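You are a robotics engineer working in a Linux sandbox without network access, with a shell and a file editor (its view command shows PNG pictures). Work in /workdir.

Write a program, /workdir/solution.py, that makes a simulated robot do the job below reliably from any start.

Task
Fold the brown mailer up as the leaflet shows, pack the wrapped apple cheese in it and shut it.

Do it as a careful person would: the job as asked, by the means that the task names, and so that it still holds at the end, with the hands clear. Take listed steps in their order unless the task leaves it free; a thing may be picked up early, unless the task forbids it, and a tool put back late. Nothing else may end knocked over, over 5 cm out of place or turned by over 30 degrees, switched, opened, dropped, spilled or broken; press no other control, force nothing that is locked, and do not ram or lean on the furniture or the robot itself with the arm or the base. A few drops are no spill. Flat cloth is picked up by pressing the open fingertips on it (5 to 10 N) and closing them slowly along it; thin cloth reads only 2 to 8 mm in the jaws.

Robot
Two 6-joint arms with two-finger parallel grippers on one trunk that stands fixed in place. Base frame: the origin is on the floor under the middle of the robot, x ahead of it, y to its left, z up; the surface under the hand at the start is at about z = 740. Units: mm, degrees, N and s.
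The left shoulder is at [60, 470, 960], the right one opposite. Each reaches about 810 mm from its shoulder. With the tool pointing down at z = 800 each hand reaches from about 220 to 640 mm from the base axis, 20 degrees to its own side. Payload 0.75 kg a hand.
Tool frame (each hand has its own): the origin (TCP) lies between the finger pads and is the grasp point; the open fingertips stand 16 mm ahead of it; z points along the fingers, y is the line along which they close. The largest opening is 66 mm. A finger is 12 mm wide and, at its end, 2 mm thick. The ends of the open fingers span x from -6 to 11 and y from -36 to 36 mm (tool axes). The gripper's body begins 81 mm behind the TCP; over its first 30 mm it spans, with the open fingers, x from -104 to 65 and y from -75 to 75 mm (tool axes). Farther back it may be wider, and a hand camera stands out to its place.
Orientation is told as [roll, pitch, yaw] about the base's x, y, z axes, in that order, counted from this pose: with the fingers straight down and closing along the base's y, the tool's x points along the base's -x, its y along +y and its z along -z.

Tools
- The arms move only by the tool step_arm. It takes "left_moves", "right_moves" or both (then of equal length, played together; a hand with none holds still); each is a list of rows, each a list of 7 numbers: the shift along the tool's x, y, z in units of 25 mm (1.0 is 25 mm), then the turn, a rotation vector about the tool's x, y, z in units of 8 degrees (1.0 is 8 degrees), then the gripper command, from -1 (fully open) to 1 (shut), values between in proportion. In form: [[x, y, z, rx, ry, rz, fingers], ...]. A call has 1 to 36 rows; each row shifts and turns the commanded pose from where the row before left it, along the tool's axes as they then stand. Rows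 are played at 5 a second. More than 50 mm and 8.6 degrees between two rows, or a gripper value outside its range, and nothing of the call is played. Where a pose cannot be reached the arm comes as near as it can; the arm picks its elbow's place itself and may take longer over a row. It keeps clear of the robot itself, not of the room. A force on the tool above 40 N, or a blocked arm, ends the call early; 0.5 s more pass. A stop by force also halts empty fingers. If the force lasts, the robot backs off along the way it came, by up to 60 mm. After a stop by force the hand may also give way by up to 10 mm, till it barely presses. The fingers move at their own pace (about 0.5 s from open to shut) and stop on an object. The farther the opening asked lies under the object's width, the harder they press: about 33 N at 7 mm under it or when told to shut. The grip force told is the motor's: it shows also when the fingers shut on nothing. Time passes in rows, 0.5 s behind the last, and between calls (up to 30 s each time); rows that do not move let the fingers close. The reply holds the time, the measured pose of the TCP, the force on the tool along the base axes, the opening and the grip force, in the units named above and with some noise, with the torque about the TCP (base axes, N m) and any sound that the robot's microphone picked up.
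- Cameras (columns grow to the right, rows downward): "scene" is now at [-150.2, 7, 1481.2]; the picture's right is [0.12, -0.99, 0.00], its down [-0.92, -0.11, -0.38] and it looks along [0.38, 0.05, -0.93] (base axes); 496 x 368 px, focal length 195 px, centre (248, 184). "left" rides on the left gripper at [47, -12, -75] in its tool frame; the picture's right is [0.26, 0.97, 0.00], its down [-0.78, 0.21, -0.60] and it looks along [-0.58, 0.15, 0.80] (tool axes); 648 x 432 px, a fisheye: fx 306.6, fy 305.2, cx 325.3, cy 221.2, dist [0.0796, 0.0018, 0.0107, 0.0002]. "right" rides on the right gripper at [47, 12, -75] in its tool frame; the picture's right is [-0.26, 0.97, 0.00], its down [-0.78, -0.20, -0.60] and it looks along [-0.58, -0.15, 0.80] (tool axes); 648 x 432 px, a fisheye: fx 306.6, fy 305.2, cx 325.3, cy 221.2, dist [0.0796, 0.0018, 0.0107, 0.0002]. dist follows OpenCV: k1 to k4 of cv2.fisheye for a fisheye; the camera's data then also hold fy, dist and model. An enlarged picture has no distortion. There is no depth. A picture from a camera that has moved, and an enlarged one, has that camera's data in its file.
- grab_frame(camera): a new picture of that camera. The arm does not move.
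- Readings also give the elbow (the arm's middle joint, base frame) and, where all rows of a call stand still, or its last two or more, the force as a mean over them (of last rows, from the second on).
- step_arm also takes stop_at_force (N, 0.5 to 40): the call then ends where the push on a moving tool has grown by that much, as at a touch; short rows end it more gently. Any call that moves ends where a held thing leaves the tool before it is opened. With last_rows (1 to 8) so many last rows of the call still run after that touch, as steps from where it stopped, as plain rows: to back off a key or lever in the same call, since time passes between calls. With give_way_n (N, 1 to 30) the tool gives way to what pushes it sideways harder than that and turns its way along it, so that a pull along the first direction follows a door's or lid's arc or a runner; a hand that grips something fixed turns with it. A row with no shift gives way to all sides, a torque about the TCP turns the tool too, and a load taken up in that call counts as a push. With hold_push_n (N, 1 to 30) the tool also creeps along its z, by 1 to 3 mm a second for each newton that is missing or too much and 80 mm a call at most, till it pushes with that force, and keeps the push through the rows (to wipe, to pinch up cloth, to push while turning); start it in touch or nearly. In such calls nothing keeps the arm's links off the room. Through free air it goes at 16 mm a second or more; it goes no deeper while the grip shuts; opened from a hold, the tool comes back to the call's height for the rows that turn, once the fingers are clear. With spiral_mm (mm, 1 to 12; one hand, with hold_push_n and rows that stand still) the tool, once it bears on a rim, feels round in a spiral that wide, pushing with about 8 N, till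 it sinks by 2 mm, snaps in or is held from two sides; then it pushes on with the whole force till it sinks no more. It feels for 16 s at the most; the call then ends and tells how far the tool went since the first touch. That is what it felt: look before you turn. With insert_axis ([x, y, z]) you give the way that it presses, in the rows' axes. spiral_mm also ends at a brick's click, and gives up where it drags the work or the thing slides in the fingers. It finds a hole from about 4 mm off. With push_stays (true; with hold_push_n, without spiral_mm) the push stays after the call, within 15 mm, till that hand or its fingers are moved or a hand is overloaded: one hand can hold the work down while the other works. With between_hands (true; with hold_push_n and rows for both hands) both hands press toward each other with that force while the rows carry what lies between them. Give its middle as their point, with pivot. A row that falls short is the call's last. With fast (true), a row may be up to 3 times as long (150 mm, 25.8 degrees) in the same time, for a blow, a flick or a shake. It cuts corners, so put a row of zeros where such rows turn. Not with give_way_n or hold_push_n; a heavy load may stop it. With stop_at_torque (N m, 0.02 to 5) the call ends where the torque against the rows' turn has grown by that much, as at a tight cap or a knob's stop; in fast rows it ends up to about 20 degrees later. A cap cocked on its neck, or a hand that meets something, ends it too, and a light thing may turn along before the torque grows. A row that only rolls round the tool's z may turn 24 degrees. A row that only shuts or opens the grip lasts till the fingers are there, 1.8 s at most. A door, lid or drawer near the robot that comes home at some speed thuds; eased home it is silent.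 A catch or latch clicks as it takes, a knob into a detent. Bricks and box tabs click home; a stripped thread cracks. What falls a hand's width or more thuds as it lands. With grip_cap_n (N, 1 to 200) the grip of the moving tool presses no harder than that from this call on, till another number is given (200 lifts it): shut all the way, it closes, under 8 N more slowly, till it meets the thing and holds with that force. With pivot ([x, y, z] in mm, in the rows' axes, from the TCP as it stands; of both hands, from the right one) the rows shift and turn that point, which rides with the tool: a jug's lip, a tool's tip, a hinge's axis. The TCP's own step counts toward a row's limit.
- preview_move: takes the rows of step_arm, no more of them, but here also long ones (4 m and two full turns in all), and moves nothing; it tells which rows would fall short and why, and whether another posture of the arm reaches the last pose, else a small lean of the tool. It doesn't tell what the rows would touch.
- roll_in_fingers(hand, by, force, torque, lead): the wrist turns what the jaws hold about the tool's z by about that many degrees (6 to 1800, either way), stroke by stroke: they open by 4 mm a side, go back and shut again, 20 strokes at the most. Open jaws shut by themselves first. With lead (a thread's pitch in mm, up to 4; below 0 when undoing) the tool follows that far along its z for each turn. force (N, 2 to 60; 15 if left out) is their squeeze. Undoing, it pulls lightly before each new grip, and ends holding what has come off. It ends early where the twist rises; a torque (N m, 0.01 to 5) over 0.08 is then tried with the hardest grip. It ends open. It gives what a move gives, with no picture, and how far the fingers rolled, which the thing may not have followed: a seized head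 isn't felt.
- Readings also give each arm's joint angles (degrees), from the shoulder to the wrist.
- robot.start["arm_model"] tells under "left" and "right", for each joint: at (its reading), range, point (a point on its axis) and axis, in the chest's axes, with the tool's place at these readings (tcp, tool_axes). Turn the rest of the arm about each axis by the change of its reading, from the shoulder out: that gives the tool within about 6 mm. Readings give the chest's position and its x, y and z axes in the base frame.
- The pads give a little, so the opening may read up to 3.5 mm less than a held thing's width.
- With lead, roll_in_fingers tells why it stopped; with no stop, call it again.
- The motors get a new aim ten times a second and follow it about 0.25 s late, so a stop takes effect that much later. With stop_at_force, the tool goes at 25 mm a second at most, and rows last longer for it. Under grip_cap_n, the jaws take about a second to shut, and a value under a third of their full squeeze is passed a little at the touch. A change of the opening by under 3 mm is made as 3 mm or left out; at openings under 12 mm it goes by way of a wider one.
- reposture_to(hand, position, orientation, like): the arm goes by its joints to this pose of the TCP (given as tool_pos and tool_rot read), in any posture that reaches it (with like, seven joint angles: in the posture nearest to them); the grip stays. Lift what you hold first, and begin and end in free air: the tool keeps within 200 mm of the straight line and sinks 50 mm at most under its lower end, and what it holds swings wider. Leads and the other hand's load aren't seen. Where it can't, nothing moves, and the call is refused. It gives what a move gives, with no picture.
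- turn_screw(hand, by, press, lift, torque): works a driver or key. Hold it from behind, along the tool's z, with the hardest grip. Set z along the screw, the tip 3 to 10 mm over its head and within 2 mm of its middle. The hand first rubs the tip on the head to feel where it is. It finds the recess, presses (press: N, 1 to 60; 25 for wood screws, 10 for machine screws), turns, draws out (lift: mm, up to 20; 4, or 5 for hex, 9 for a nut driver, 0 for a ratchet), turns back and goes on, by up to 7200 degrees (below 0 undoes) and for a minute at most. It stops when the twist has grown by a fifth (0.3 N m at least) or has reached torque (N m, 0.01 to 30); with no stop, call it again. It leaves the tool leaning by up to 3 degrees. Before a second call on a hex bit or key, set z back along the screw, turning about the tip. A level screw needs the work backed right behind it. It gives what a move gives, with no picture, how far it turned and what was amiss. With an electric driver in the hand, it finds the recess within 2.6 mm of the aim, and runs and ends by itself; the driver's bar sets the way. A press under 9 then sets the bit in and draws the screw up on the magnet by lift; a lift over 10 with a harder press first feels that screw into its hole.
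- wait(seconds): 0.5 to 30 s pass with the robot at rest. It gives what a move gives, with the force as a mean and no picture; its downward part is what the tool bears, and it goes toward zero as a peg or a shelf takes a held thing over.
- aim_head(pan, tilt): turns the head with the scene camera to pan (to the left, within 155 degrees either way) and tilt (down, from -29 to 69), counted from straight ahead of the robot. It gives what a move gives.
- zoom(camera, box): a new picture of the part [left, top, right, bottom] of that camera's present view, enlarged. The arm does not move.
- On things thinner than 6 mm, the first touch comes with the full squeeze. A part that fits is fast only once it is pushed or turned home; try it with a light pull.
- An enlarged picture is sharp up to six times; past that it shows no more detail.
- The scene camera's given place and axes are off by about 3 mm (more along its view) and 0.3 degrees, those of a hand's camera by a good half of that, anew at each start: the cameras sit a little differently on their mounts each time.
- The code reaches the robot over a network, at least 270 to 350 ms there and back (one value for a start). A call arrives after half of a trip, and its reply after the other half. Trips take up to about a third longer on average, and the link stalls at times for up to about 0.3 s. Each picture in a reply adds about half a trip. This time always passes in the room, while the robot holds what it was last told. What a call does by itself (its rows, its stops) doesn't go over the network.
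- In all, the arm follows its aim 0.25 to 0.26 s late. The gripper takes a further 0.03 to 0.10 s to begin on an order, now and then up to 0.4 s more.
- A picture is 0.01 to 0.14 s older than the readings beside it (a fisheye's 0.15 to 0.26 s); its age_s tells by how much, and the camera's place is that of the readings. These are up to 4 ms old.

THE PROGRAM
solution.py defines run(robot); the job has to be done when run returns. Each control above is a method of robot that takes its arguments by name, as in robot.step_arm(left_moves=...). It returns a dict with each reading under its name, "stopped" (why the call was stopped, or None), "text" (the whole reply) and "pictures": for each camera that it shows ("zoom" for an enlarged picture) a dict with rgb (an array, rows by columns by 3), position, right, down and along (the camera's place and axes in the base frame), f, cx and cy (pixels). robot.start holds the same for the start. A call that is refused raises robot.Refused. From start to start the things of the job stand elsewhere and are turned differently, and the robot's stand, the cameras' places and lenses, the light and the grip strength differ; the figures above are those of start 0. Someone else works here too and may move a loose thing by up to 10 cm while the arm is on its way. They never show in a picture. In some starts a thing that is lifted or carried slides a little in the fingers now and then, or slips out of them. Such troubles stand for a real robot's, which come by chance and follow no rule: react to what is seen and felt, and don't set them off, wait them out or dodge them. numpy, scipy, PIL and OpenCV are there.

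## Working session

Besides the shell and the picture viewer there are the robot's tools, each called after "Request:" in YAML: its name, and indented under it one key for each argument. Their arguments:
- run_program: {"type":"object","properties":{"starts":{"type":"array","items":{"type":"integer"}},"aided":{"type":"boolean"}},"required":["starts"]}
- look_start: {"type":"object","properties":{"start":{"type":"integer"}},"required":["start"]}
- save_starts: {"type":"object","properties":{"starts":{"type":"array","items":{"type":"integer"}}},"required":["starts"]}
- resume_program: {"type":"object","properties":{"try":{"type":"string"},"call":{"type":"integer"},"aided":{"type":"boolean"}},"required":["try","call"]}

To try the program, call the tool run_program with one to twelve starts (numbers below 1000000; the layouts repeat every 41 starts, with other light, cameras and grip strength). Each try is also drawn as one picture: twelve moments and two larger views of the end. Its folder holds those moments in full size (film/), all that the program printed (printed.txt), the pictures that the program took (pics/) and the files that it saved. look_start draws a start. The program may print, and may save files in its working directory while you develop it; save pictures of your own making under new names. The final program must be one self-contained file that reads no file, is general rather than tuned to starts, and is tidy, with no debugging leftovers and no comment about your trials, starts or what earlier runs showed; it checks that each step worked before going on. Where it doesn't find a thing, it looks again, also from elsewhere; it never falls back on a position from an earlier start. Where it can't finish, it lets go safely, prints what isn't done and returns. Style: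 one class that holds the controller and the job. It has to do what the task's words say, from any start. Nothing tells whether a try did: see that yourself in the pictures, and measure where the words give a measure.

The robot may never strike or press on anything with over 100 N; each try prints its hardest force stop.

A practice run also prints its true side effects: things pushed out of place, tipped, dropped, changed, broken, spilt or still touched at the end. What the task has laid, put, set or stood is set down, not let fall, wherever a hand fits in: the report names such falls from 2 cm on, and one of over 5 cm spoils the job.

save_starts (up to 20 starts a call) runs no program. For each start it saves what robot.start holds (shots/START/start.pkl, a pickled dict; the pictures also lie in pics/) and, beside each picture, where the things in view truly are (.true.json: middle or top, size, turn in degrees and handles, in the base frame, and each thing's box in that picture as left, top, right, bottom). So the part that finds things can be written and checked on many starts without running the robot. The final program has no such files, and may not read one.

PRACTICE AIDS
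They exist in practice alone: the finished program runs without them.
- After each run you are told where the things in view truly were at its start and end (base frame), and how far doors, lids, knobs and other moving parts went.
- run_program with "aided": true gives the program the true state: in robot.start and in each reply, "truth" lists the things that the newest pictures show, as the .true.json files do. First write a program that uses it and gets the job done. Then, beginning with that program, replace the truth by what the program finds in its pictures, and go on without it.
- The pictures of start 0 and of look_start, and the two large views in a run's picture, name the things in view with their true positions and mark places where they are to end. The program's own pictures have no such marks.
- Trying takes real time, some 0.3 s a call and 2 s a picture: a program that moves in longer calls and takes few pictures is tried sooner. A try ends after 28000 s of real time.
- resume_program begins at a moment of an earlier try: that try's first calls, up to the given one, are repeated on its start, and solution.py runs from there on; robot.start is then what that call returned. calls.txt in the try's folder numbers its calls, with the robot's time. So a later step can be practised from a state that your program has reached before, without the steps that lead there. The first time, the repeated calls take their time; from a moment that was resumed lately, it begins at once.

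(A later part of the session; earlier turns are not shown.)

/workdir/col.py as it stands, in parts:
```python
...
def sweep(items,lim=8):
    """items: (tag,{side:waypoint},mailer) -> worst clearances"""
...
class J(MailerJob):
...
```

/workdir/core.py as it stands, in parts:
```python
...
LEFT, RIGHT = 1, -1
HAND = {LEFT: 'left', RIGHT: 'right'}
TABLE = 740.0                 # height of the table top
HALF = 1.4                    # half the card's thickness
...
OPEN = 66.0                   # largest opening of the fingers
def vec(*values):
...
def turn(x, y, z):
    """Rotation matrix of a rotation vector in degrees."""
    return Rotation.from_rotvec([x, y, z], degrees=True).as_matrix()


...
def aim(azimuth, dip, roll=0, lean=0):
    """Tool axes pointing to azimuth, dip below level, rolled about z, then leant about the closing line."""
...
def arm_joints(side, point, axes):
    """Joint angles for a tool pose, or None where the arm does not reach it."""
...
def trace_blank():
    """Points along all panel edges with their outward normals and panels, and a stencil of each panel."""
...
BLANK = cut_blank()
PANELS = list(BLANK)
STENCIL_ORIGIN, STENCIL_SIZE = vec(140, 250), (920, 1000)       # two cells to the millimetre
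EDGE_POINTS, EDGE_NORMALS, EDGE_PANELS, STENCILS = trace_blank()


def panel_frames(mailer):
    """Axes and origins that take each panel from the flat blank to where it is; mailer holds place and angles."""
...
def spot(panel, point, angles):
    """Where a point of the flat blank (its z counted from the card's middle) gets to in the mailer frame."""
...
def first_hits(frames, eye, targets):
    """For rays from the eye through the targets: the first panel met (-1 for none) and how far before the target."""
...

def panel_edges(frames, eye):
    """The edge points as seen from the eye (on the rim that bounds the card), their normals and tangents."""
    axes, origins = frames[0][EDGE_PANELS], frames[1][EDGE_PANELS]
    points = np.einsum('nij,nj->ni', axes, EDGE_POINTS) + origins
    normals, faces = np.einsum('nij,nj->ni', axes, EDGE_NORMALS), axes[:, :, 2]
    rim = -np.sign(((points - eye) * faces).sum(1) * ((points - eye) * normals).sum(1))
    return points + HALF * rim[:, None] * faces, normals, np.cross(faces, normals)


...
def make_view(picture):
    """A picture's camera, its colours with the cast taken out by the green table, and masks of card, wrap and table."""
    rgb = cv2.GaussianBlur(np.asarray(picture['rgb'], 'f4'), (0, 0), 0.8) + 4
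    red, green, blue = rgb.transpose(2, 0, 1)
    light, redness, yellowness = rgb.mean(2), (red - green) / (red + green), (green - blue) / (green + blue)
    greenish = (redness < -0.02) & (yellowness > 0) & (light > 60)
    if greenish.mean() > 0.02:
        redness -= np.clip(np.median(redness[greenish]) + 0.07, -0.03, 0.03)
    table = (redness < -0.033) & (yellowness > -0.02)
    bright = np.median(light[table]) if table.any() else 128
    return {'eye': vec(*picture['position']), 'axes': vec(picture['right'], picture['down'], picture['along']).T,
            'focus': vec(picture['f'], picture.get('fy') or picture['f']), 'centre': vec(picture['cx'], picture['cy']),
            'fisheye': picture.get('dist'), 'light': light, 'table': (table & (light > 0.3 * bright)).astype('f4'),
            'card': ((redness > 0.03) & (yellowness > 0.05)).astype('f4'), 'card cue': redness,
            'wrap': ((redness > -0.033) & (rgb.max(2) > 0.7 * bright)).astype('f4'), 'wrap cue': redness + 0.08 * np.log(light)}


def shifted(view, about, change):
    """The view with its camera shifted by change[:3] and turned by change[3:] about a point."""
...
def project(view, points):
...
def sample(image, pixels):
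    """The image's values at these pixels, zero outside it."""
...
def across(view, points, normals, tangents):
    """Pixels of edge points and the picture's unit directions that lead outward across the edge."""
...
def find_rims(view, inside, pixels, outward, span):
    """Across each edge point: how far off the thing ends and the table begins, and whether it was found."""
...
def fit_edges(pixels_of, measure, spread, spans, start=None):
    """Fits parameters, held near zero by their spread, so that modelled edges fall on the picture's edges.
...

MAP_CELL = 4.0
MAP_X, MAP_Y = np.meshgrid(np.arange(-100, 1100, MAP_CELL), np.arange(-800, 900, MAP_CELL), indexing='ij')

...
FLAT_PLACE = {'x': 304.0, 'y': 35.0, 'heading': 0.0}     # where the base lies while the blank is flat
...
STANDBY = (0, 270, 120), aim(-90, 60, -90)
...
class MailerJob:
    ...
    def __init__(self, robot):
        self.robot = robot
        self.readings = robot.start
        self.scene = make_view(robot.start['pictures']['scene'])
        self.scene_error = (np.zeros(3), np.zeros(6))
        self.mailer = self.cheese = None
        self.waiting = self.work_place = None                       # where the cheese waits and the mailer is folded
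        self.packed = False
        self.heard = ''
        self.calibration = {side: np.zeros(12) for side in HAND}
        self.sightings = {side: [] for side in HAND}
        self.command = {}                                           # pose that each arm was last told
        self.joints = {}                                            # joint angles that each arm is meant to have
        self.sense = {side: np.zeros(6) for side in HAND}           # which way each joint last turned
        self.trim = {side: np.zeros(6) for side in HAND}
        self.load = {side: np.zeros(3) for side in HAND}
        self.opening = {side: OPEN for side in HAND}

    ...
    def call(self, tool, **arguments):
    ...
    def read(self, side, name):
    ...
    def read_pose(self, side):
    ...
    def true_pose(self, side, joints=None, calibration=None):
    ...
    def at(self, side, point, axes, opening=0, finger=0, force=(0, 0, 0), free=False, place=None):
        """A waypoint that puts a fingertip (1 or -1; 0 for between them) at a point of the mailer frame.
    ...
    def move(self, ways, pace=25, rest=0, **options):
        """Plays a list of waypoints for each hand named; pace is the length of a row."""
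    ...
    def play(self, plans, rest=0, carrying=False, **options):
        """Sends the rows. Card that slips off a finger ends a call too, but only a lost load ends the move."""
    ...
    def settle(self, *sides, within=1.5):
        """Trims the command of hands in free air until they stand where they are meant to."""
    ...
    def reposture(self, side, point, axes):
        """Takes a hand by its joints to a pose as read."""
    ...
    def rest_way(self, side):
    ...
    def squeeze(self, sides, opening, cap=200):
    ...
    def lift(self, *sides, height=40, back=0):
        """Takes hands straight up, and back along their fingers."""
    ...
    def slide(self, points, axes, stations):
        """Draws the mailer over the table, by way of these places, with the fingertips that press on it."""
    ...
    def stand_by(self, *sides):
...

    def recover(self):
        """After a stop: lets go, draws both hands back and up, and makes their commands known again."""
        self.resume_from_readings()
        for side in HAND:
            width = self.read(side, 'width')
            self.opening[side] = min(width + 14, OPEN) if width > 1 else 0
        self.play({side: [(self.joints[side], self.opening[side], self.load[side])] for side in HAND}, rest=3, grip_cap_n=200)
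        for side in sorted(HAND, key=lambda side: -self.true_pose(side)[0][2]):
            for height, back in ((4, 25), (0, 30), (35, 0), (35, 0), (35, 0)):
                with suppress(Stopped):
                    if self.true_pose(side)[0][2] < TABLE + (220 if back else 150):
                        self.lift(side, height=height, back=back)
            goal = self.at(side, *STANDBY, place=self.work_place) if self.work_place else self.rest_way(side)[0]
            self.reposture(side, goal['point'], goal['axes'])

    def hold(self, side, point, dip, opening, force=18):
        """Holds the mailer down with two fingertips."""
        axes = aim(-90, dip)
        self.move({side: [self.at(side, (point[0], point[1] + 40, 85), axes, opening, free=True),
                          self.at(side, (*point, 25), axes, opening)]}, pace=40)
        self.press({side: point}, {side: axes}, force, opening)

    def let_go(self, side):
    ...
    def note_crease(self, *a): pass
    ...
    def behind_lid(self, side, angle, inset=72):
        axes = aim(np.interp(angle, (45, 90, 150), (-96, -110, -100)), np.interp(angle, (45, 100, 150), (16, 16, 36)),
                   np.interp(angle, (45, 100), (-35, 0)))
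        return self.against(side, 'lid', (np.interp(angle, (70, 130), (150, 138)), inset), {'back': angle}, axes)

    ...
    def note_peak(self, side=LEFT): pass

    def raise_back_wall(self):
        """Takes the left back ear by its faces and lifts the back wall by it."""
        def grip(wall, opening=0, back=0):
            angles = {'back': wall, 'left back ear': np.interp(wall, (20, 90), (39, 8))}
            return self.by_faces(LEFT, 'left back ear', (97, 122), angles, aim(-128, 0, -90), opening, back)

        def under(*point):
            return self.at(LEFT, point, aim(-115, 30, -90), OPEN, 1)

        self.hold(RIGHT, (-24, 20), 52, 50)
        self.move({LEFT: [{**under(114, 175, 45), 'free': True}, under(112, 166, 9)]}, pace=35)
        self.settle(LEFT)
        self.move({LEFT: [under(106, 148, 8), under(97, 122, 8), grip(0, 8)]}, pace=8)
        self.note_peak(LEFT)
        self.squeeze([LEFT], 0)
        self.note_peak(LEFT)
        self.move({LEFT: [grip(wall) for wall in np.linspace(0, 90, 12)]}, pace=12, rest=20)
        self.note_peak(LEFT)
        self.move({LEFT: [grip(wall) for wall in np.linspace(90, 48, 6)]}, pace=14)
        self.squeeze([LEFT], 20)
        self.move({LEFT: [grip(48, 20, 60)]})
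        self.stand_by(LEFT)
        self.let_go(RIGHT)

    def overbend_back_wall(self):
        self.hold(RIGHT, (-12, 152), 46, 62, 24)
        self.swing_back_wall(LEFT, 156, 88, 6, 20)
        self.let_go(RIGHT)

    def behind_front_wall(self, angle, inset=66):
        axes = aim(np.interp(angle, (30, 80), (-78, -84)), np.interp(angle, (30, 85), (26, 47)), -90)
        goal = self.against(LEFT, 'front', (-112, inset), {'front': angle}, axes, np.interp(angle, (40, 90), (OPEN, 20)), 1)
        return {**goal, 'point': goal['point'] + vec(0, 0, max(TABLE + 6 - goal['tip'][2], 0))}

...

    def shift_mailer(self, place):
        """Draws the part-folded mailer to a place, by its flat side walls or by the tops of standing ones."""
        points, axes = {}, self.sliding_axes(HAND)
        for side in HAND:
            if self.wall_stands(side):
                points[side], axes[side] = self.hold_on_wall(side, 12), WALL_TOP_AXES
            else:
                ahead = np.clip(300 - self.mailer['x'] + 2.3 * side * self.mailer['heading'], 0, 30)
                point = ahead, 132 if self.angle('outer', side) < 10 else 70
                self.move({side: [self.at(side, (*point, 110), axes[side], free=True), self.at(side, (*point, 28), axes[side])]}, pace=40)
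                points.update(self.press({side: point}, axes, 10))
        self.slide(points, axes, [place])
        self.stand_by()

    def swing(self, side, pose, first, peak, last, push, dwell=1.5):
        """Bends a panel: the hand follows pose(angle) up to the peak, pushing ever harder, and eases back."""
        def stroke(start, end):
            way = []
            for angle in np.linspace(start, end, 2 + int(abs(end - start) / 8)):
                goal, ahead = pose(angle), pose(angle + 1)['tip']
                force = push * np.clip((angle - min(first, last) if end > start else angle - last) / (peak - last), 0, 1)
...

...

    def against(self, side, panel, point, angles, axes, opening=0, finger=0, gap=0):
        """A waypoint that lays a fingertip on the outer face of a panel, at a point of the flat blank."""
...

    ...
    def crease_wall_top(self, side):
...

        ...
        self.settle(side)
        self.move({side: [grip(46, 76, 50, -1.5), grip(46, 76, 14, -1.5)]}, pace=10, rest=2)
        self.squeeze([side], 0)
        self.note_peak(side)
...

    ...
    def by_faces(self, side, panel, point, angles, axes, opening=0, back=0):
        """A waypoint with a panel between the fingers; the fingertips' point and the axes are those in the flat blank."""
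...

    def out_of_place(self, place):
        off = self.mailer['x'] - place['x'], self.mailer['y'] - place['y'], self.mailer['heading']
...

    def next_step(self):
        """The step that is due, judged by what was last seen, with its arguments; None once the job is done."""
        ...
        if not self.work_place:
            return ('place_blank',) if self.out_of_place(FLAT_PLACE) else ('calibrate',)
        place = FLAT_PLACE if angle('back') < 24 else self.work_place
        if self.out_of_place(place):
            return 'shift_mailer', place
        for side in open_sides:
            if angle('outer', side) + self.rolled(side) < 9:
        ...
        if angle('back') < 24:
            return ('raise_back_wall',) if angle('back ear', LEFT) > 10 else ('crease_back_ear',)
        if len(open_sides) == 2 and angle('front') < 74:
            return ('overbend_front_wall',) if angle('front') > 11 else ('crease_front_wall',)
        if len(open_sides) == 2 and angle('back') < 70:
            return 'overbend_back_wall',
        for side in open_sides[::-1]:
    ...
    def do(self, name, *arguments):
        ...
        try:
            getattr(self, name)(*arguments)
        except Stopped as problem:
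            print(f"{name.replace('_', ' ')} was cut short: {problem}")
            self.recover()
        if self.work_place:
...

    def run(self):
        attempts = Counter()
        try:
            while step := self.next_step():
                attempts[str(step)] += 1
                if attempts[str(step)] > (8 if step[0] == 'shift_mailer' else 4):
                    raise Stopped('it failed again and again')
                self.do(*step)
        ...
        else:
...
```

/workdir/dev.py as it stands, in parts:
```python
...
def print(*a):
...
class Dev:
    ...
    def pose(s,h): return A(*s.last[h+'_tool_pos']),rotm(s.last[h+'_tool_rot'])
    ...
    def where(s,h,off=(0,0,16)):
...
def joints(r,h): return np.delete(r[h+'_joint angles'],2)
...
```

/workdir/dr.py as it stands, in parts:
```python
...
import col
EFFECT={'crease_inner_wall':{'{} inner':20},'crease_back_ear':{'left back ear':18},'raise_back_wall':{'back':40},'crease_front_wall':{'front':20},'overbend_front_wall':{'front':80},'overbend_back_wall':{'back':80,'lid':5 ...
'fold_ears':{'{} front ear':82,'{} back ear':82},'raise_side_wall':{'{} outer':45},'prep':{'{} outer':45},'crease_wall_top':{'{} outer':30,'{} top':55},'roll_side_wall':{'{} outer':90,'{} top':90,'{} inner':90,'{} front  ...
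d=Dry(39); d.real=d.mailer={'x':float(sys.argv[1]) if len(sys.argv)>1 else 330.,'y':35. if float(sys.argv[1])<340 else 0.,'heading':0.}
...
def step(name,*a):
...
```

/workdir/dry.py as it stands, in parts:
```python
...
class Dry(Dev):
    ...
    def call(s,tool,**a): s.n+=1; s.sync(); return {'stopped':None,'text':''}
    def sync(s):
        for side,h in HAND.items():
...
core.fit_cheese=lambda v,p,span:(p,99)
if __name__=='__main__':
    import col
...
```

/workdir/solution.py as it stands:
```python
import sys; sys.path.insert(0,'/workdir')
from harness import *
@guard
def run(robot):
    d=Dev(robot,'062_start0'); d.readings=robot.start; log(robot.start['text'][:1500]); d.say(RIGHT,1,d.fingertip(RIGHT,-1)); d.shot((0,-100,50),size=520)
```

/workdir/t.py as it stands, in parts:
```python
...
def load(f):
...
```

View /workdir/pics/a.png

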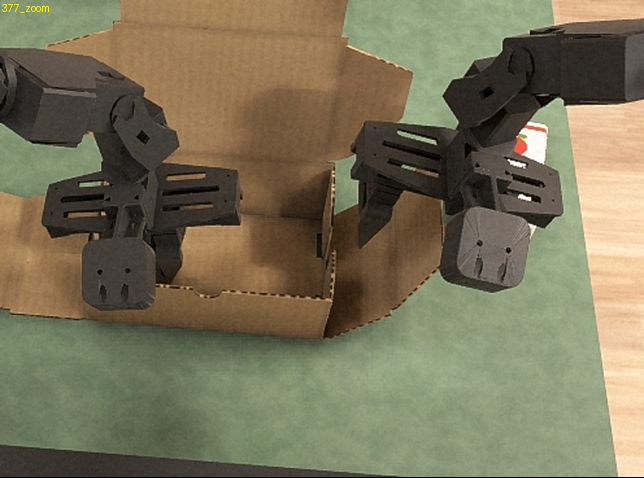

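```bash
cd /workdir && cat > s1.py <<'E'
from col import *
import itertools
j=J(390)
def hook(angle,dip,roll,Y,az=-90):
    axes=aim(az,dip,roll); f=-int(np.sign(axes[0,1]))
    if angle>=90: return j.against(LEFT,'front',(-113.5,Y),{'front':angle},axes,OPEN,f)
    e=spot('front',(-124.5,Y,-HALF),{'front':angle})
    return j.at(LEFT,vec(e[0],Y,max(e[2]-11,6)),axes,OPEN,f)
for dip,roll,Y,hy in [(55,0,76,5),(55,0,80,10),(50,0,76,0),(58,180,70,-5),(65,180,72,0),(55,180,66,-5)]:
    print(dip,roll,Y,hy)
    H=j.at(RIGHT,(37,hy,6.9),aim(-90,50),22)
    sweep([(a,{LEFT:hook(a,dip,roll,Y),RIGHT:H},{**j.mailer,'front':a,'back':40,'left back ear':20,'left inner':20,'right inner':20,'left front ear':np.interp(a,(135,155),(0,-55)),'right front ear':np.interp(a,(135,155),(0,-55))}) for a in(20,35,50,70,90,110,130,145,155)],10)
print('back ear')
j=J(304); j.mailer['y']=35
for w,e in((90,8),(90,-10),(90,-25),(75,-20),(75,-10),(60,-10),(60,5),(48,8)):
    g=j.by_faces(LEFT,'left back ear',(97,122),{'back':w,'left back ear':e},aim(-128,0,-90),0)
    print(w,e,end=''); sweep([(w,{LEFT:g},{**j.mailer,'back':w,'left back ear':e,'left inner':20})],10)
E
python3 s1.py | sed 's/l.fin[+-]1\/\(front\|left back ear\) [^;]*;//g' | cut -c1-330; python3 -c "
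import pickle;st=pickle.load(open('shots/0/start.pkl','rb'));print([j['range'] for j in st['arm_model']['left']['joints']] if isinstance(st['arm_model']['left'],dict) and 'joints' in st['arm_model']['left'] else st['arm_model']['left'])"
```

```text
55 0 76 5
   {'l': 'q5 23..33 q4 55..82 q6 -117..-95', 'r': 'q5 34..34 q4 59..59 q6 -94..-94'}
    l.fin-1/left front ear -1@20-155; r.rail/front 5@110; r.fin-1/front 7@145-155
55 0 80 10
   {'l': 'q5 23..33 q4 55..82 q6 -118..-96', 'r': 'q5 34..34 q4 59..59 q6 -96..-96'}
    l.fin-1/left front ear -1@20-155; r.rail/front 5@110; r.fin-1/front 7@145-155
50 0 76 0
   {'l': 'q5 26..34 q4 67..97 q6 -134..-108', 'r': 'q5 34..34 q4 58..58 q6 -93..-93'}
    l.fin-1/left front ear -1@20-155; r.rail/front 5@110; r.fin-1/front 7@145-155
58 180 70 -5
   {'l': 'q5 22..34 q4 47..69 q6 77..94', 'r': 'q5 34..34 q4 57..57 q6 -92..-92'}
    l.fin+1/left front ear 2@20-155; r.rail/front 5@110; r.fin-1/front 7@145-155
65 180 72 0
   {'l': 'q5 23..37 q4 31..42 q6 105..111', 'r': 'q5 34..34 q4 58..58 q6 -93..-93'}
    l.fin+1/left front ear 3@20-155; r.rail/front 5@110; r.fin-1/front 7@145-155
55 180 66 -5
   {'l': 'q5 22..33 q4 54..80 q6 66..87', 'r': 'q5 34..34 q4 57..57 q6 -92..-92'}
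    l.fin+1/left front ear 3@20-155; r.rail/front 5@110; r.fin-1/front 7@145-155
back ear
90 8   {'l': 'q5 42..42 q4 107..107 q6 -154..-154'}
     l.d405/left wing 6@90
90 -10   {'l': 'q5 51..51 q4 79..79 q6 -142..-142'}
     l.d405/left wing 6@90
90 -25   {'l': 'q5 62..62 q4 63..63 q6 -137..-137'}
     l.d405/left wing 9@90
75 -20   {'l': 'q5 71..71 q4 63..63 q6 -123..-123'}
     l.d405/left wing 7@75
75 -10   {'l': 'q5 62..62 q4 70..70 q6 -123..-123'}
     l.d405/left wing 6@75
60 -10   {'l': 'q5 73..73 q4 66..66 q6 -109..-109'}
     l.d405/left wing 6@60
60 5   {'l': 'q5 60..60 q4 72..72 q6 -104..-104'}
     l.d405/left wing 6@60
48 8   {'l': 'q5 66..66 q4 68..68 q6 -90..-90'}
     l.d405/left wing 6@48
{'at': [-0.45, -19.53, 0.0, 125.8, -0.08, 74.73, -0.46], 'range': [[-175.0, 175.0], [-104.0, 70.0], [0.0, 0.0], [2.0, 178.0], [-175.0, 175.0], [-105.0, 126.0], [-175.0, 175.0]], 'point': [[60.0, 470.0, -48.1], [60.0, 470.0, 0.0], [60.0, 470.0, 0.0], [15.8, 469.7, 302.6], [207.8, 471.2, 246.6], [303.8, 471.9, 218.6], [302.0, 472.0, 113.9]], 'axis': [[0.0, 0.0, -1.0], [-0.0078, 1.0, 0.0], [0.0, 0.0, 0.0], [-0.0078, 1.0, 0.0], [-0.9599, -0.0075, 0.2802], [-0.0074, 1.0, 0.0014], [0.0175, -0.0013, 0.9998]], 'slides': [False, False, False, False, False, False, False], 'tcp': [300.4, 472.2, 18.9], 'tool_axes': [[-0.9999, -0.0002, 0.0167], [-0.0002, 1.0, 0.0013], [-0.0167, 0.0013, -0.9999]]}
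```

```bash
cd /workdir && python3 - <<'E'
s=open('core.py').read()
def rep(a,b):
    global s
    assert s.count(a)==1,(s.count(a),a); s=s.replace(a,b)
def between(a,b,new):
    global s
    i=s.index(a); j=s.index(b,i); s=s[:i]+new+s[j:]
between("    def behind_front_wall(","    def shift_mailer(",'''    def behind_front_wall(self, angle, gap=0):
        """The outer finger's pad on the front wall's edge or, once the wall leans in, its tip on the wall's face."""
        axes = aim(-87, 62, 180)
        if angle >= 90:
            return self.against(LEFT, 'front', (-113.5, 68), {'front': angle}, axes, OPEN, 1, gap)
        edge = spot('front', (-124.5, 68, -HALF), {'front': angle})
        return self.at(LEFT, vec(edge[0] - gap, 68, max(edge[2] - 11, 6)), axes, OPEN, 1)

    def overbend_front_wall(self):
        self.hold(RIGHT, (41, -5), 52, 22)
        first = self.angle('front')
        start = self.behind_front_wall(first, 9)
        self.move({LEFT: [{**start, 'point': start['point'] + vec(0, 30, 70), 'free': True}, start]}, pace=35)
        self.settle(LEFT)
        self.move({LEFT: [{**self.behind_front_wall(first), 'force': vec(4, 0, 0)}]}, pace=6)
        self.note_peak(LEFT)
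        self.swing(LEFT, self.behind_front_wall, first, 164, 84, 7, 20, vec(4, 0, 0))
        self.move({LEFT: [self.behind_front_wall(80, 10)]})
        self.lift(LEFT, height=60)
        self.stand_by(LEFT)
        self.let_go(RIGHT)

''')
between("    def swing(self","    def against(",'''    def swing(self, side, pose, first, peak, last, push, dwell=1.5, bias=0):
        """Bends a panel: the hand follows pose(angle) to the peak, or till it meets too much force, and eases back."""
        def stroke(start, end):
            way = []
            for angle in np.linspace(start, end, 2 + int(abs(end - start) / 7)):
                goal, ahead = pose(angle), pose(angle + 1)['tip']
                share = np.clip((angle - min(first, last) if end > start else angle - last) / (peak - last), 0, 1)
                along = (ahead - goal['tip']) / np.linalg.norm(ahead - goal['tip'])
                way.append({**goal, 'force': share * push * along + (1 - share) * bias * (end > start), 'angle': angle})
            return way[1:]

        way = stroke(first, peak)
        while way:
            count = len(way) - 4 if len(way) < 8 else 4
            part, way = way[:max(count, 1)], way[max(count, 1):]
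            self.move({side: part}, pace=12)
            self.note_crease([side], 1)
            if np.linalg.norm(self.read(side, 'contact_force')) > 23:
                break
        self.call('wait', seconds=dwell)
        self.note_peak(side)
        self.move({side: stroke(part[-1]['angle'], min(last, part[-1]['angle'] - 25))}, pace=16)

''')
between("    def raise_back_wall(","    def overbend_back_wall(",'''    def raise_back_wall(self):
        """Takes the left back ear by its faces, lifts the back wall by it and leaves the ear straight."""
        def grip(wall, ear, opening=0, back=0):
            angles = {'back': wall, 'left back ear': ear}
            return self.by_faces(LEFT, 'left back ear', (97, 122), angles, aim(-128, 0, -90), opening, back)

        def under(*point):
            return self.at(LEFT, point, aim(-115, 30, -90), OPEN, 1)

        self.hold(RIGHT, (-24, 20), 52, 50)
        self.move({LEFT: [{**under(114, 175, 45), 'free': True}, under(112, 166, 9)]}, pace=35)
        self.settle(LEFT)
        self.move({LEFT: [under(106, 148, 8), under(97, 122, 8), grip(0, 39, 8)]}, pace=8)
        self.squeeze([LEFT], 0)
        self.move({LEFT: [grip(wall, np.interp(wall, (20, 90), (39, 8))) for wall in np.linspace(0, 90, 12)]}, pace=12, rest=20)
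        self.note_peak(LEFT)
        self.move({LEFT: [grip(*angles) for angles in ((88, -5), (80, -18), (68, -18), (54, -5))]}, pace=14)
        self.squeeze([LEFT], 20)
        self.move({LEFT: [grip(54, -5, 20, 60)]})
        self.stand_by(LEFT)
        self.let_go(RIGHT)

''')
between("    def recover(self","    def hold(self",'''    def recover(self):
        """After a stop: lets go, draws both hands back and up, and makes their commands known again."""
        for side in HAND:
            with suppress(Stopped):
                self.reposture(side, *self.read_pose(side))
            width = self.read(side, 'width')
            self.opening[side] = min(width + 14, OPEN) if width > 1 else 0
        self.play({side: [(self.joints[side], self.opening[side], self.load[side])] for side in HAND}, rest=3, grip_cap_n=200)
        for side in sorted(HAND, key=lambda side: -self.true_pose(side)[0][2]):
            for height, back in ((9, 3), (3, 25), (0, 30), (35, 0), (35, 0), (35, 0)):
                with suppress(Stopped):
                    if self.true_pose(side)[0][2] < TABLE + (220 if back else 150):
                        self.lift(side, height=height, back=back)
            goal = self.at(side, *STANDBY, place=self.work_place) if self.work_place else self.rest_way(side)[0]
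            self.reposture(side, goal['point'], goal['axes'])

''')
rep("""[grip(46, 76, 50, -1.5), grip(46, 76, 14, -1.5)]}, pace=10, rest=2)
        self.squeeze([side], 0)""","""[grip(46, 76, 50, -0.7), grip(46, 76, 14, -0.7)]}, pace=10, rest=2)
        self.squeeze([side], 0, 7)
        self.squeeze([side], 0)""")
rep("""angle('back ear', LEFT) > 10 else""","""angle('back ear', LEFT) + 0.8 * angle('back') > 11 else""")
rep("""        if len(open_sides) == 2 and angle('front') < 74:
""","""        if angle('back') < 55 and angle('front') < 85 - 4 * self.attempts['overbend_front_wall',]:
""")
rep("""        if len(open_sides) == 2 and angle('back') < 70:
""","""        if not self.attempts['fold_ears', LEFT] and angle('back') < 88 - 5 * self.attempts['overbend_back_wall',]:
""")
rep("""        attempts = Counter()
        try:
            while step := self.next_step():
                attempts[str(step)] += 1
                if attempts[str(step)] > (8 if step[0] == 'shift_mailer' else 4):""","""        try:
            while step := self.next_step():
                self.attempts[step] += 1
                if self.attempts[step] > (9 if step[0] == 'shift_mailer' else 4):""")
rep("""        self.heard = ''
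""","""        self.heard = ''
        self.attempts = Counter()
""")
rep("""        place = FLAT_PLACE if angle('back') < 24 else self.work_place
        if self.out_of_place(place):
            return 'shift_mailer', place
""","""        if self.out_of_place():
            return 'shift_mailer',
""")
rep("""self.out_of_place(FLAT_PLACE) else""","""self.out_of_place() else""")
between("    def out_of_place(","    def next_step(",'''    def due_place(self):
        return FLAT_PLACE if self.angle('back') < 24 else self.work_place

    def out_of_place(self):
        place = self.due_place()
        off = self.mailer['x'] - place['x'], self.mailer['y'] - place['y'], self.mailer['heading']
        return not -12 < off[0] < 18 or abs(off[1]) > 24 or abs(off[2]) > 6

''')
rep("""    def shift_mailer(self, place):
        \"\"\"Draws the part-folded mailer to a place,""","""    def shift_mailer(self):
        \"\"\"Draws the part-folded mailer to its place,""")
rep("self.slide(points, axes, [place])","self.slide(points, axes, [self.due_place()])")
open('core.py','w').write(s)
E
sed -i "s/'overbend_front_wall':{'front':80},'overbend_back_wall':{'back':80,'lid':5}/'overbend_front_wall':{'front':90},'overbend_back_wall':{'back':90,'lid':2}/; s/'fold_ears':{/'fold_ears':{'front':85,'back':81,/; s/'raise_back_wall':{'back':40}/'raise_back_wall':{'back':40,'left back ear':3}/" dr.py
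sed -i "s/    def sync(s):/    def read(s,side,n): return np.zeros(3) if n=='contact_force' else super().read(side,n)\n    def sync(s):/" dry.py
M=25 python3 dr.py 304 {} 370 | python3 -c "
import sys,re
for l in sys.stdin: print(l[:72].rstrip(),re.findall(r'\S+/plate \S+',l))"; python3 dr.py 304 {} 400 | grep "raise_b\|overb\|Not\|mailer is"
```

```text
crease_inner_wall (-1,) 59 rows q5min [45. 37.] |q4,q6|max [45. 67.] r.f []
crease_inner_wall (1,) 58 rows q5min [31. 39.] |q4,q6|max [45. 68.] l.fi []
crease_back_ear () 43 rows q5min [38. 39.] |q4,q6|max [45. 56.] l.fin+1/ []
raise_back_wall () 121 rows q5min [42. 19.] |q4,q6|max [107. 154.] r.rai ['r.rail/plate 25@18-102;']
shift_mailer  60 rows q5min [26. 34.] |q4,q6|max [45. 62.] l.fin+1/table []
crease_front_wall () 73 rows q5min [45. 47.] |q4,q6|max [41. 51.] l.rail ['l.rail/plate 15@18-32;']
overbend_front_wall () 124 rows q5min [17. 33.] |q4,q6|max [ 59. 120.] r ['l.rail/plate 15@44-48;']
overbend_back_wall () 119 rows q5min [47. 36.] |q4,q6|max [ 91. 143.] r. []
fold_ears (1,) 149 rows q5min [17. 29.] |q4,q6|max [145. 118.] r.rail/ri ['l.rail/plate 24@82-82;', 'l.eye/plate 13@82-86;']
fold_ears (-1,) 151 rows q5min [29. 17.] |q4,q6|max [146. 118.] l.d405/l ['r.rail/plate 22@84-84;', 'r.eye/plate 11@84-88;']
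fold_side_wall (-1,) 276 rows q5min [42. 17.] |q4,q6|max [118. 149.] l.d []
fold_side_wall (1,) 276 rows q5min [17. 42.] |q4,q6|max [118. 149.] r.d4 []
hand 99 0.0 []
pack_cheese () 90 rows q5min [47. 34.] |q4,q6|max [41. 65.] r.d405/right []
fold_wings () 86 rows q5min [41. 41.] |q4,q6|max [ 89. 147.] l.d405/tuck ['l.body/plate 13@62-66;', 'r.body/plate 13@62-66;', 'l.eye/plate 0@64-68;', 'r.eye/plate 0@64-68;', 'l.rail/plate 15@66-66;', 'r.rail/plate 15@66-66']
crease_tuck () 54 rows q5min [49. 47.] |q4,q6|max [123. 119.] []
shut_lid () 114 rows q5min [41. 33.] |q4,q6|max [150.  95.] r.rail/right []
The mailer is folded and shut, with the cheese in it. []
raise_back_wall () 121 rows q5min [42. 19.] |q4,q6|max [107. 154.] l.rail/table -1@46-48
overbend_front_wall () 124 rows q5min [20. 37.] |q4,q6|max [ 53. 118.] 
overbend_back_wall () 120 rows q5min [49. 38.] |q4,q6|max [ 87. 137.] 
The mailer is folded and shut, with the cheese in it.
```

```bash
cd /workdir && cat > s1.py <<'E'
from col import *
j=J(390)
def bl(angle,inset,az0,dip0,r0,roll0=-35):
    axes = aim(np.interp(angle, (45, 90, 150), (az0, -110, -100)), np.interp(angle, (45, 100, 150), (dip0, 16, 36)), np.interp(angle, (45, 100), (roll0, 0)))
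    return j.against(LEFT, 'lid', (np.interp(angle, (70, 130), (r0, 138)), inset), {'back': angle}, axes)
for par in[(-96,16,150),(-88,16,150),(-88,20,150),(-88,20,142),(-84,22,142),(-92,22,142)]:
    out=[]
    for h,y in((0,0),(-6,0),(-6,-24),(6,-24)):
        for x in range(460,360,-2):
            j.mailer={'x':x,'y':y,'heading':h}
            W=[bl(32,190,*par),bl(27,160,*par),bl(27,112,*par)]+[bl(a,72,*par) for a in range(37,157,10)]
            if all(arm_joints(LEFT,w['point'],w['axes']) is not None for w in W): break
        out.append(x)
    j.mailer={'x':400,'y':0,'heading':0}; print(par,out)
    sweep([(f'{a}/{i}',{LEFT:bl(a,i,*par)},{**j.mailer,'back':max(a,39),'left back ear':3,'left inner':20,'front':90}) for a,i in[(32,190),(27,160),(27,135),(27,112),(37,72),(50,72),(65,72)]],9)
E
python3 s1.py | cut -c1-250 | grep -v q5
```

```text
(-96, 16, 150) [414, 374, 366, 444]
   l.rail/table 7@27/160-27/112; l.fin-1/left wing -1@27/112-65/72; l.fin+1/lid -1@37/72-65/72; l.fin+1/left wing -1@37/72-65/72; l.fin-1/lid -1@37/72-65/72; l.rail/left wing 7@65/72
(-88, 16, 150) [442, 404, 396, 460]
   l.rail/table 7@27/160-27/112; l.fin-1/left wing -1@27/112-65/72; l.fin+1/lid -1@37/72-65/72; l.fin+1/left wing -1@37/72-65/72; l.fin-1/lid -1@37/72-65/72; l.rail/left wing 9@65/72
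(-88, 20, 150) [452, 414, 406, 460]
   l.fin-1/left wing -1@27/112-65/72; l.fin+1/lid -1@37/72-65/72; l.fin+1/left wing -1@37/72-65/72; l.fin-1/lid -1@37/72-65/72; l.rail/left wing 6@65/72
(-88, 20, 142) [456, 420, 410, 460]
   l.fin-1/left wing -1@27/112-65/72; l.fin+1/lid -1@37/72-65/72; l.fin+1/left wing -1@37/72-65/72; l.fin-1/back 6@37/72; l.fin-1/lid -1@37/72-65/72; l.fin-1/left back ear 9@37/72; l.rail/left wing 6@65/72; l.d405/left wing 9@65/72
(-84, 22, 142) [458, 426, 416, 460]
   l.fin+1/left wing -1@27/112-65/72; l.fin-1/left wing -1@27/112-65/72; l.fin+1/back 8@37/72; l.fin+1/lid -1@37/72-65/72; l.fin+1/left back ear 9@37/72; l.fin-1/back 6@37/72; l.fin-1/lid -1@37/72-65/72; l.fin-1/left back ear 9@37/72; l.rail/left win
(-92, 22, 142) [446, 410, 400, 460]
   l.fin-1/left wing -1@27/112-65/72; l.fin+1/lid -1@37/72-65/72; l.fin+1/left wing -1@37/72-65/72; l.fin-1/back 8@37/72; l.fin-1/lid -1@37/72-65/72; l.rail/left wing 4@50/72-65/72
```

```bash
cd /workdir && python3 - <<'E'
s=open('core.py').read()
def rep(a,b):
    global s
    assert s.count(a)==1,(s.count(a),a); s=s.replace(a,b)
rep("(-96, -110, -100)), np.interp(angle, (45, 100, 150), (16, 16, 36))","(-90, -110, -100)), np.interp(angle, (45, 100, 150), (18, 16, 36))")
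rep("""        return not -12 < off[0] < 18 or abs(off[1]) > 24 or abs(off[2]) > 6
""","""        return max(-off[0] / 12, off[0] / 18, abs(off[1]) / 24, abs(off[2]) / 6) > self.slack
""")
rep("""        try:
            getattr(self, name)(*arguments)
        except Stopped as problem:
""","""        self.slack = 1
        try:
            getattr(self, name)(*arguments)
        except Stopped as problem:
            self.slack = 0.5 if 'reach' in str(problem) else 1
""")
rep("""        self.heard = ''
""","""        self.heard = ''
        self.slack = 1                                              # share of the usual leeway in the mailer's place
""")
open('core.py','w').write(s)
import pickle,glob,numpy as np
from PIL import Image
f=sorted(glob.glob('runs/062_start0/look*.pkl'),key=lambda x:int(x.split('look')[1][:-4]))
print([x.split('look')[1][:-4] for x in f])
ims=[pickle.load(open(x,'rb'))[0]['rgb'] for x in f]; print(ims[0].shape)
sel=[ims[i] for i in(7,10,11,12,13,15,16,17,18)]
Image.fromarray(np.vstack([np.hstack(sel[i:i+3]) for i in(0,3,6)])).save('pics/a.png')
E
```

```text
['112', '129', '146', '162', '188', '207', '224', '246', '265', '289', '313', '340', '367', '386', '411', '430', '456', '470', '481', '504']
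(368, 496, 3)
```

View /workdir/pics/a.png

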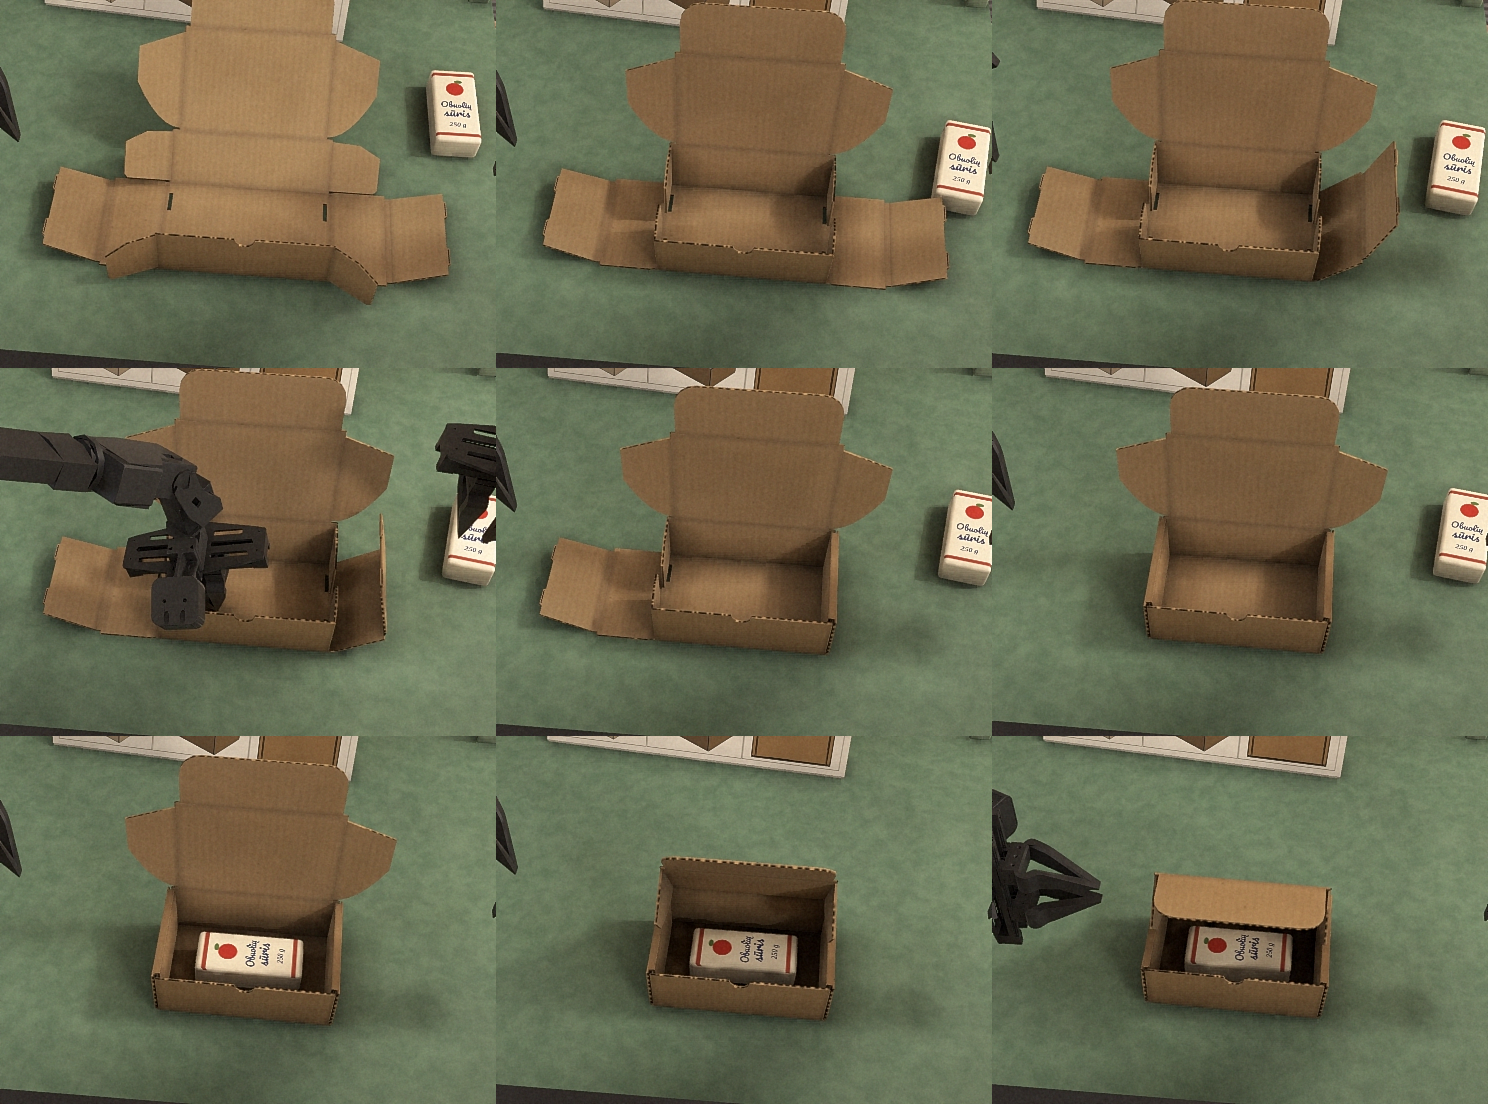

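```bash
cd /workdir && python3 - <<'E'
s=open('core.py').read()
def rep(a,b):
    global s
    assert s.count(a)==1,(s.count(a),a); s=s.replace(a,b)
def between(a,b,new):
    global s
    i=s.index(a); j=s.index(b,i); s=s[:i]+new+s[j:]
rep("""    return Rotation.from_rotvec([x, y, z], degrees=True).as_matrix()
""","""    return cv2.Rodrigues(np.radians(vec(x, y, z)))[0]
""")
rep("""EDGE_POINTS, EDGE_NORMALS, EDGE_PANELS, STENCILS = trace_blank()
""","""EDGE_POINTS, EDGE_NORMALS, EDGE_PANELS, STENCILS = trace_blank()
EDGE_IS_CUT = sum(STENCILS)[tuple(np.round(((EDGE_POINTS + EDGE_NORMALS * 1.2)[:, :2] + STENCIL_ORIGIN) * 2).astype(int).T)] == 0
OUTLINES = [np.c_[vec(*panel[3]), np.zeros(len(panel[3]))] for panel in BLANK.values()]
""")
rep("""MAP_CELL = 4.0
""",'''PLACE = ('x', 'y', 'heading')
FOLD_RANGES = {'front': (0, 130), 'back': (0, 130), 'lid': (-10, 100), 'tuck': (-10, 110), 'front ear': (-60, 120),
               'back ear': (-60, 120), 'outer': (0, 100), 'top': (0, 100), 'inner': (0, 110), 'wing': (-20, 110)}
USUAL_FOLDS = [dict(zip(names, angles)) for names, stages in (
    (('back', 'lid', 'tuck', 'left wing', 'right wing'),
     ((0, 0, 0, 0, 0), (41, 0, 0, 0, 0), (85, 0, 0, 0, 0), (88, 12, 0, 45, 45), (89, 32, 0, 86, 86), (90, 37, 48, 87, 87),
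      (90, 55, 60, 87, 87), (91, 78, 43, 88, 88), (91, 91, 89, 89, 89))),
    (('front', 'left front ear', 'right front ear'), ((0, 0, 0), (20, 0, 0), (60, 0, 0), (90, -25, -30))),
    *(([f'{hand} outer', f'{hand} top', f'{hand} inner'],
       ((0, 0, 0), (0, 0, 19), (44, 0, 20), (32, 55, 18), (51, 53, 62), (90, 81, 99))) for hand in HAND.values()))
    for angles in stages]


def make_judge(view):
    """A function that tells how well a state of the mailer explains a picture, by its area and by its cut edges."""
    area = view['card'] - np.maximum(view['table'], view['pale'])
    slopes = np.stack([np.stack(np.gradient(image)[::-1], -1) for image in (np.log(view['light']), 2.5 * view['card cue'])])
    products = cv2.GaussianBlur(np.einsum('kijm,kijn->ijmn', slopes, slopes).reshape(*area.shape, 4), (0, 0), 1.1)
    products /= np.median((products[..., 0] + products[..., 3])[view['card'] > 0]) / 2

    def judge(mailer, with_edges=True):
        frames, covered = panel_frames(mailer), np.zeros(area.shape, np.uint8)
        for outline, axes, origin in zip(OUTLINES, *frames):
            cv2.fillPoly(covered, [np.round(project(view, outline @ axes.T + origin) * 16).astype('i4')], 1, shift=4)
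        score = cv2.mean(area, covered)[0] * cv2.countNonZero(covered) / AREA_WEIGHT
        if with_edges:
            points, _, tangents = (values[EDGE_IS_CUT] for values in panel_edges(frames, view['eye'], 0))
            seen = first_hits(frames, view['eye'], points)[1] < 4
            pixels = project(view, points[seen])
            along = project(view, points[seen] + tangents[seen]) - pixels
            length = np.linalg.norm(along, axis=1) + 1e-6
            outward = along[:, ::-1] * (1, -1) / length[:, None]
            contrast = np.einsum('nm,nmk,nk->n', outward, sample(products, pixels).reshape(-1, 2, 2), outward)
            hidden = (sample(view['card'] + view['table'] + view['pale'], pixels) < 0.01)
            score += length @ np.where(hidden, 0, np.clip(np.log(contrast / EDGE_CONTRAST + 1e-6) / 2, -1, 1))
        return score

    return judge


AREA_WEIGHT, EDGE_CONTRAST = 10, 8


def recognise(view, before):
    """The state of the mailer that best explains a picture; what is hidden stays as it was before."""
    judge, folds = make_judge(view), PANELS[1:]
    state = {**dict.fromkeys(folds, 0.0), **before}

    def improve(changes, with_edges=True):
        options = [state] + [{**state, **change} for change in changes]
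        merits = [judge(option, with_edges) - sum(min(abs(option[name] - before.get(name, 0)) / 10, 2) for name in folds)
                  for option in options]
        state.update(options[np.argmax(merits)])
        return np.argmax(merits) > 0

    def improve_place(steps, with_edges):
        for step in steps:
            while improve([{name: state[name] + sign * step * unit} for name, unit in zip(PLACE, (1, 1, 0.4))
                           for sign in (1, -1)], with_edges):
                pass

    for _ in range(2):
        while improve(USUAL_FOLDS, False):
            pass
        improve_place((24, 8, 3), False)
    for step in (6, 3):
        while improve(USUAL_FOLDS):
            pass
        for name in folds:
            low, high = FOLD_RANGES[name.removeprefix('left ').removeprefix('right ')]
            improve([{name: angle} for angle in np.arange(low, high, step)])
        improve_place((3, 1), True)
        for name in folds[::-1]:
            parent = BLANK[name][0]
            while improve([{name: state[name] + sign * 2} for sign in (1, -1)] + [
                    {parent: state[parent] + sign * 2, name: state[name] - sign * ratio}
                    for sign in (1, -1) for ratio in (2, 4) if parent != 'base']):
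                pass
    return state, judge(state)


def refine(view, mailer):
    """Fits the mailer's place and angles finely to its outline on the table; also tells how many edge points agree."""
    names, frames = list(mailer), panel_frames(mailer)
    points, normals, _ = panel_edges(frames, view['eye'])
    free = first_hits(frames, view['eye'], points + 3 * normals)[0] < 0

    def changed(change):
        return {name: mailer[name] + step for name, step in zip(names, change)}

    def edges(change):
        return [values[free] for values in panel_edges(panel_frames(changed(change)), view['eye'])]

    def measure(change, reach):
        pixels, outward = across(view, *edges(change))
        offsets, found = find_rims(view, 'card', pixels, outward, reach)
        return found, outward[found], offsets[found]

    change, _, agree, _ = fit_edges(lambda change: project(view, edges(change)[0]), measure,
                                    [4 if name in PLACE else 1.5 for name in names], (5, 4, 4))
    return changed(change), agree


MAP_CELL = 4.0
''')
rep("def panel_edges(frames, eye):","def panel_edges(frames, eye, depth=HALF):")
rep("return points + HALF * rim[:, None] * faces","return points + depth * rim[:, None] * faces")
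rep("""            'wrap': ((redness""","""            'pale': ((redness < 0.03) & (light > 1.15 * bright)).astype('f4'),
            'wrap': ((redness""")
open('core.py','w').write(s)
E
cat > lk.py <<'E'
"""offline test of the recogniser on look pickles: python3 lk.py glob [every]"""
import sys,glob,pickle,time,core
from core import *
from multiprocessing import Pool
def short(k): return k.replace('left ','L').replace('right ','R').replace(' ear','E').replace('front','f').replace('back','b').replace('inner','in').replace('outer','out').replace('wing','W')
def one(f):
    pic,err,prev,true=pickle.load(open(f,'rb'))[:4]; v=shifted(make_view(pic),*err); t=time.time()
    if abs(prev['x']-true['x'])<1e-9: return None
    st,score=recognise(v,prev); st,agree=refine(v,st)
    return f,st,true,score,agree,time.time()-t
if __name__=='__main__':
    F=sorted(sum([glob.glob(f'runs/{g}') for g in sys.argv[1].split(',')],[]),key=lambda x:(x.split('/')[1],int(x.split('look')[1][:-4])))[::int(sys.argv[2]) if len(sys.argv)>2 else 1]
    E={}; T=[]; bad=0; LIM=float(sys.argv[3]) if len(sys.argv)>3 else 8
    for r in Pool(2).imap(one,F):
        if not r: continue
        f,st,true,score,agree,t=r; T.append(t)
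        e={k:st[k]-true.get(k,0) for k in st}
        for h in('left','right'):
            if true.get(h+' outer',0)>84: e[h+' front ear']=e[h+' back ear']=0
        for k,v in e.items(): E.setdefault(short(k).lstrip('LR'),[]).append(v)
        big={short(k):f'{true.get(k,0):.0f}>{st[k]:.0f}' for k,v in e.items() if abs(v)>(4 if k in('x','y') else 1.5 if k=='heading' else LIM)}
        if big: bad+=1; print(f[5:-4].replace('_start','s').replace('/look',':'),round(score),agree,' '.join(f'{k}={v}' for k,v in big.items()))
    print(len(T),'looks',bad,'flagged; time',np.mean(T).round(1),np.max(T).round(1))
    print(' '.join(f'{k} {np.median(v):.1f}/{np.percentile(np.abs(v),90):.1f}' for k,v in E.items()))
E
export OMP_NUM_THREADS=1 OPENBLAS_NUM_THREADS=1; python3 lk.py '062_start0/look*'
```

```text
062s0:129 7251 250 f=0>-12
062s0:146 7289 250 f=0>-12
062s0:162 7289 255 f=0>-12
062s0:188 8379 217 f=0>-18 LfE=0>10 LW=0>14 RbE=0>12
062s0:224 8760 261 tuck=0>44
062s0:246 7799 305 tuck=0>53 Ltop=1>-8
062s0:289 7598 334 tuck=0>-22
062s0:313 7449 280 f=85>56 tuck=0>-24 LfE=87>-1 RfE=87>-1
062s0:340 7167 310 tuck=0>-10
062s0:367 6288 297 tuck=0>-30 LfE=87>74 LbE=91>81
062s0:386 6423 254 tuck=0>-22 LW=0>25 Rin=99>108 RW=0>24
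062s0:411 5021 233 tuck=0>-28 LW=0>16 Rtop=80>24 RW=0>13
062s0:430 5412 243 tuck=0>-22 Ltop=76>58 Lin=103>119 LW=0>18 RW=0>19
062s0:456 5402 253 tuck=0>-28 LW=0>19 Rtop=81>89 RW=0>15
062s0:504 2435 318 lid=91>55 tuck=89>67 Ltop=80>97 LW=89>79 Rtop=82>93
19 looks 15 flagged; time 3.5 3.9
f -0.4/13.2 b 0.0/3.1 lid -0.5/5.7 tuck -1.2/32.8 fE 0.0/7.8 bE 0.0/4.7 out -0.1/1.4 top 0.1/9.9 in -0.0/4.8 W 1.6/18.0 x -0.4/0.7 y 0.1/0.6 heading 0.1/0.7
```

```bash
cd /workdir && cat > s2.py <<'E'
import glob,pickle
from core import *
from PIL import Image
F=sorted(glob.glob('runs/062*/look*.pkl'))
ON=[];OFF=[];R=[]
for f in F[::2]:
    pic,err,prev,true=pickle.load(open(f,'rb')); v=shifted(make_view(pic),*err)
    st,_=refine(v,true)
    slopes = np.stack([np.stack(np.gradient(image)[::-1], -1) for image in (np.log(v['light']), 2.5 * v['card cue'])])
    P = cv2.GaussianBlur(np.einsum('kijm,kijn->ijmn', slopes, slopes).reshape(368,496, 4), (0, 0), 1.1)
    med=np.median((P[..., 0] + P[..., 3])[v['card'] > 0]) / 2; P/=med
    fr=panel_frames(st); p,n,t=(x[EDGE_IS_CUT] for x in panel_edges(fr,v['eye'],0)); seen=first_hits(fr,v['eye'],p)[1]<4
    inner=first_hits(fr,v['eye'],p+5*n)[0]>=0
    px=project(v,p); al=project(v,p+t)-px; o=al[:,::-1]*(1,-1)/np.linalg.norm(al,axis=1)[:,None]
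    c=lambda q:np.einsum('nm,nmk,nk->n',o,sample(P,q).reshape(-1,2,2),o)
    ok=sample(v['card'],px)>.1
    ON.append(c(px)[seen&inner&ok]); q=px+np.random.uniform(-30,30,px.shape); OFF.append(c(q)[sample(cv2.erode(v['card'],np.ones((7,7))),q)>.9])
    R.append((med**.5,np.median(v['card cue'][v['card']>0]),np.median(v['card cue'][v['table']>0])))
ON=np.log(np.concatenate(ON)+1e-3);OFF=np.log(np.concatenate(OFF)+1e-3)
b=np.arange(-2,8.1,1); a=np.histogram(ON,b)[0]/len(ON); c=np.histogram(OFF,b)[0]/len(OFF)
np.set_printoptions(precision=2,suppress=True,linewidth=200); print(b[:-1]+.5);print(a);print(c);print(np.log((a+1e-3)/(c+1e-3))); print(np.array(R)[::5].round(3).tolist())
pic,err,prev,true=pickle.load(open('runs/062_start0/look504.pkl','rb')); v=shifted(make_view(pic),*err)
ims=[pic['rgb']]
pic,err,prev,true=pickle.load(open('runs/062_start0/look386.pkl','rb')); v=shifted(make_view(pic),*err)
ims.append((np.stack([v['card'],v['table'],v['pale']],-1)*255).astype('u1'))
pic,err,prev,true=pickle.load(open('runs/062_start0/look188.pkl','rb')); ims.append(pic['rgb'])
Image.fromarray(np.hstack(ims)).save('pics/a.png')
E
python3 s2.py
```

```text
[-1.5 -0.5  0.5  1.5  2.5  3.5  4.5  5.5  6.5  7.5]
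[0.01 0.03 0.02 0.03 0.06 0.1  0.22 0.35 0.18 0.02]
[0.16 0.36 0.21 0.09 0.05 0.03 0.03 0.02 0.01 0.  ]
[-3.26 -2.59 -2.43 -1.25  0.07  1.1   1.86  2.77  2.71  2.51]
[[0.010999999940395355, 0.11299999803304672, -0.07000000029802322], [0.014000000432133675, 0.12300000339746475, -0.07000000029802322], [0.007000000216066837, 0.09099999815225601, -0.07000000029802322], [0.00800000037997961, 0.09000000357627869, -0.07000000029802322], [0.007000000216066837, 0.10400000214576721, -0.08100000023841858], [0.007000000216066837, 0.10199999809265137, -0.07800000160932541]]
```

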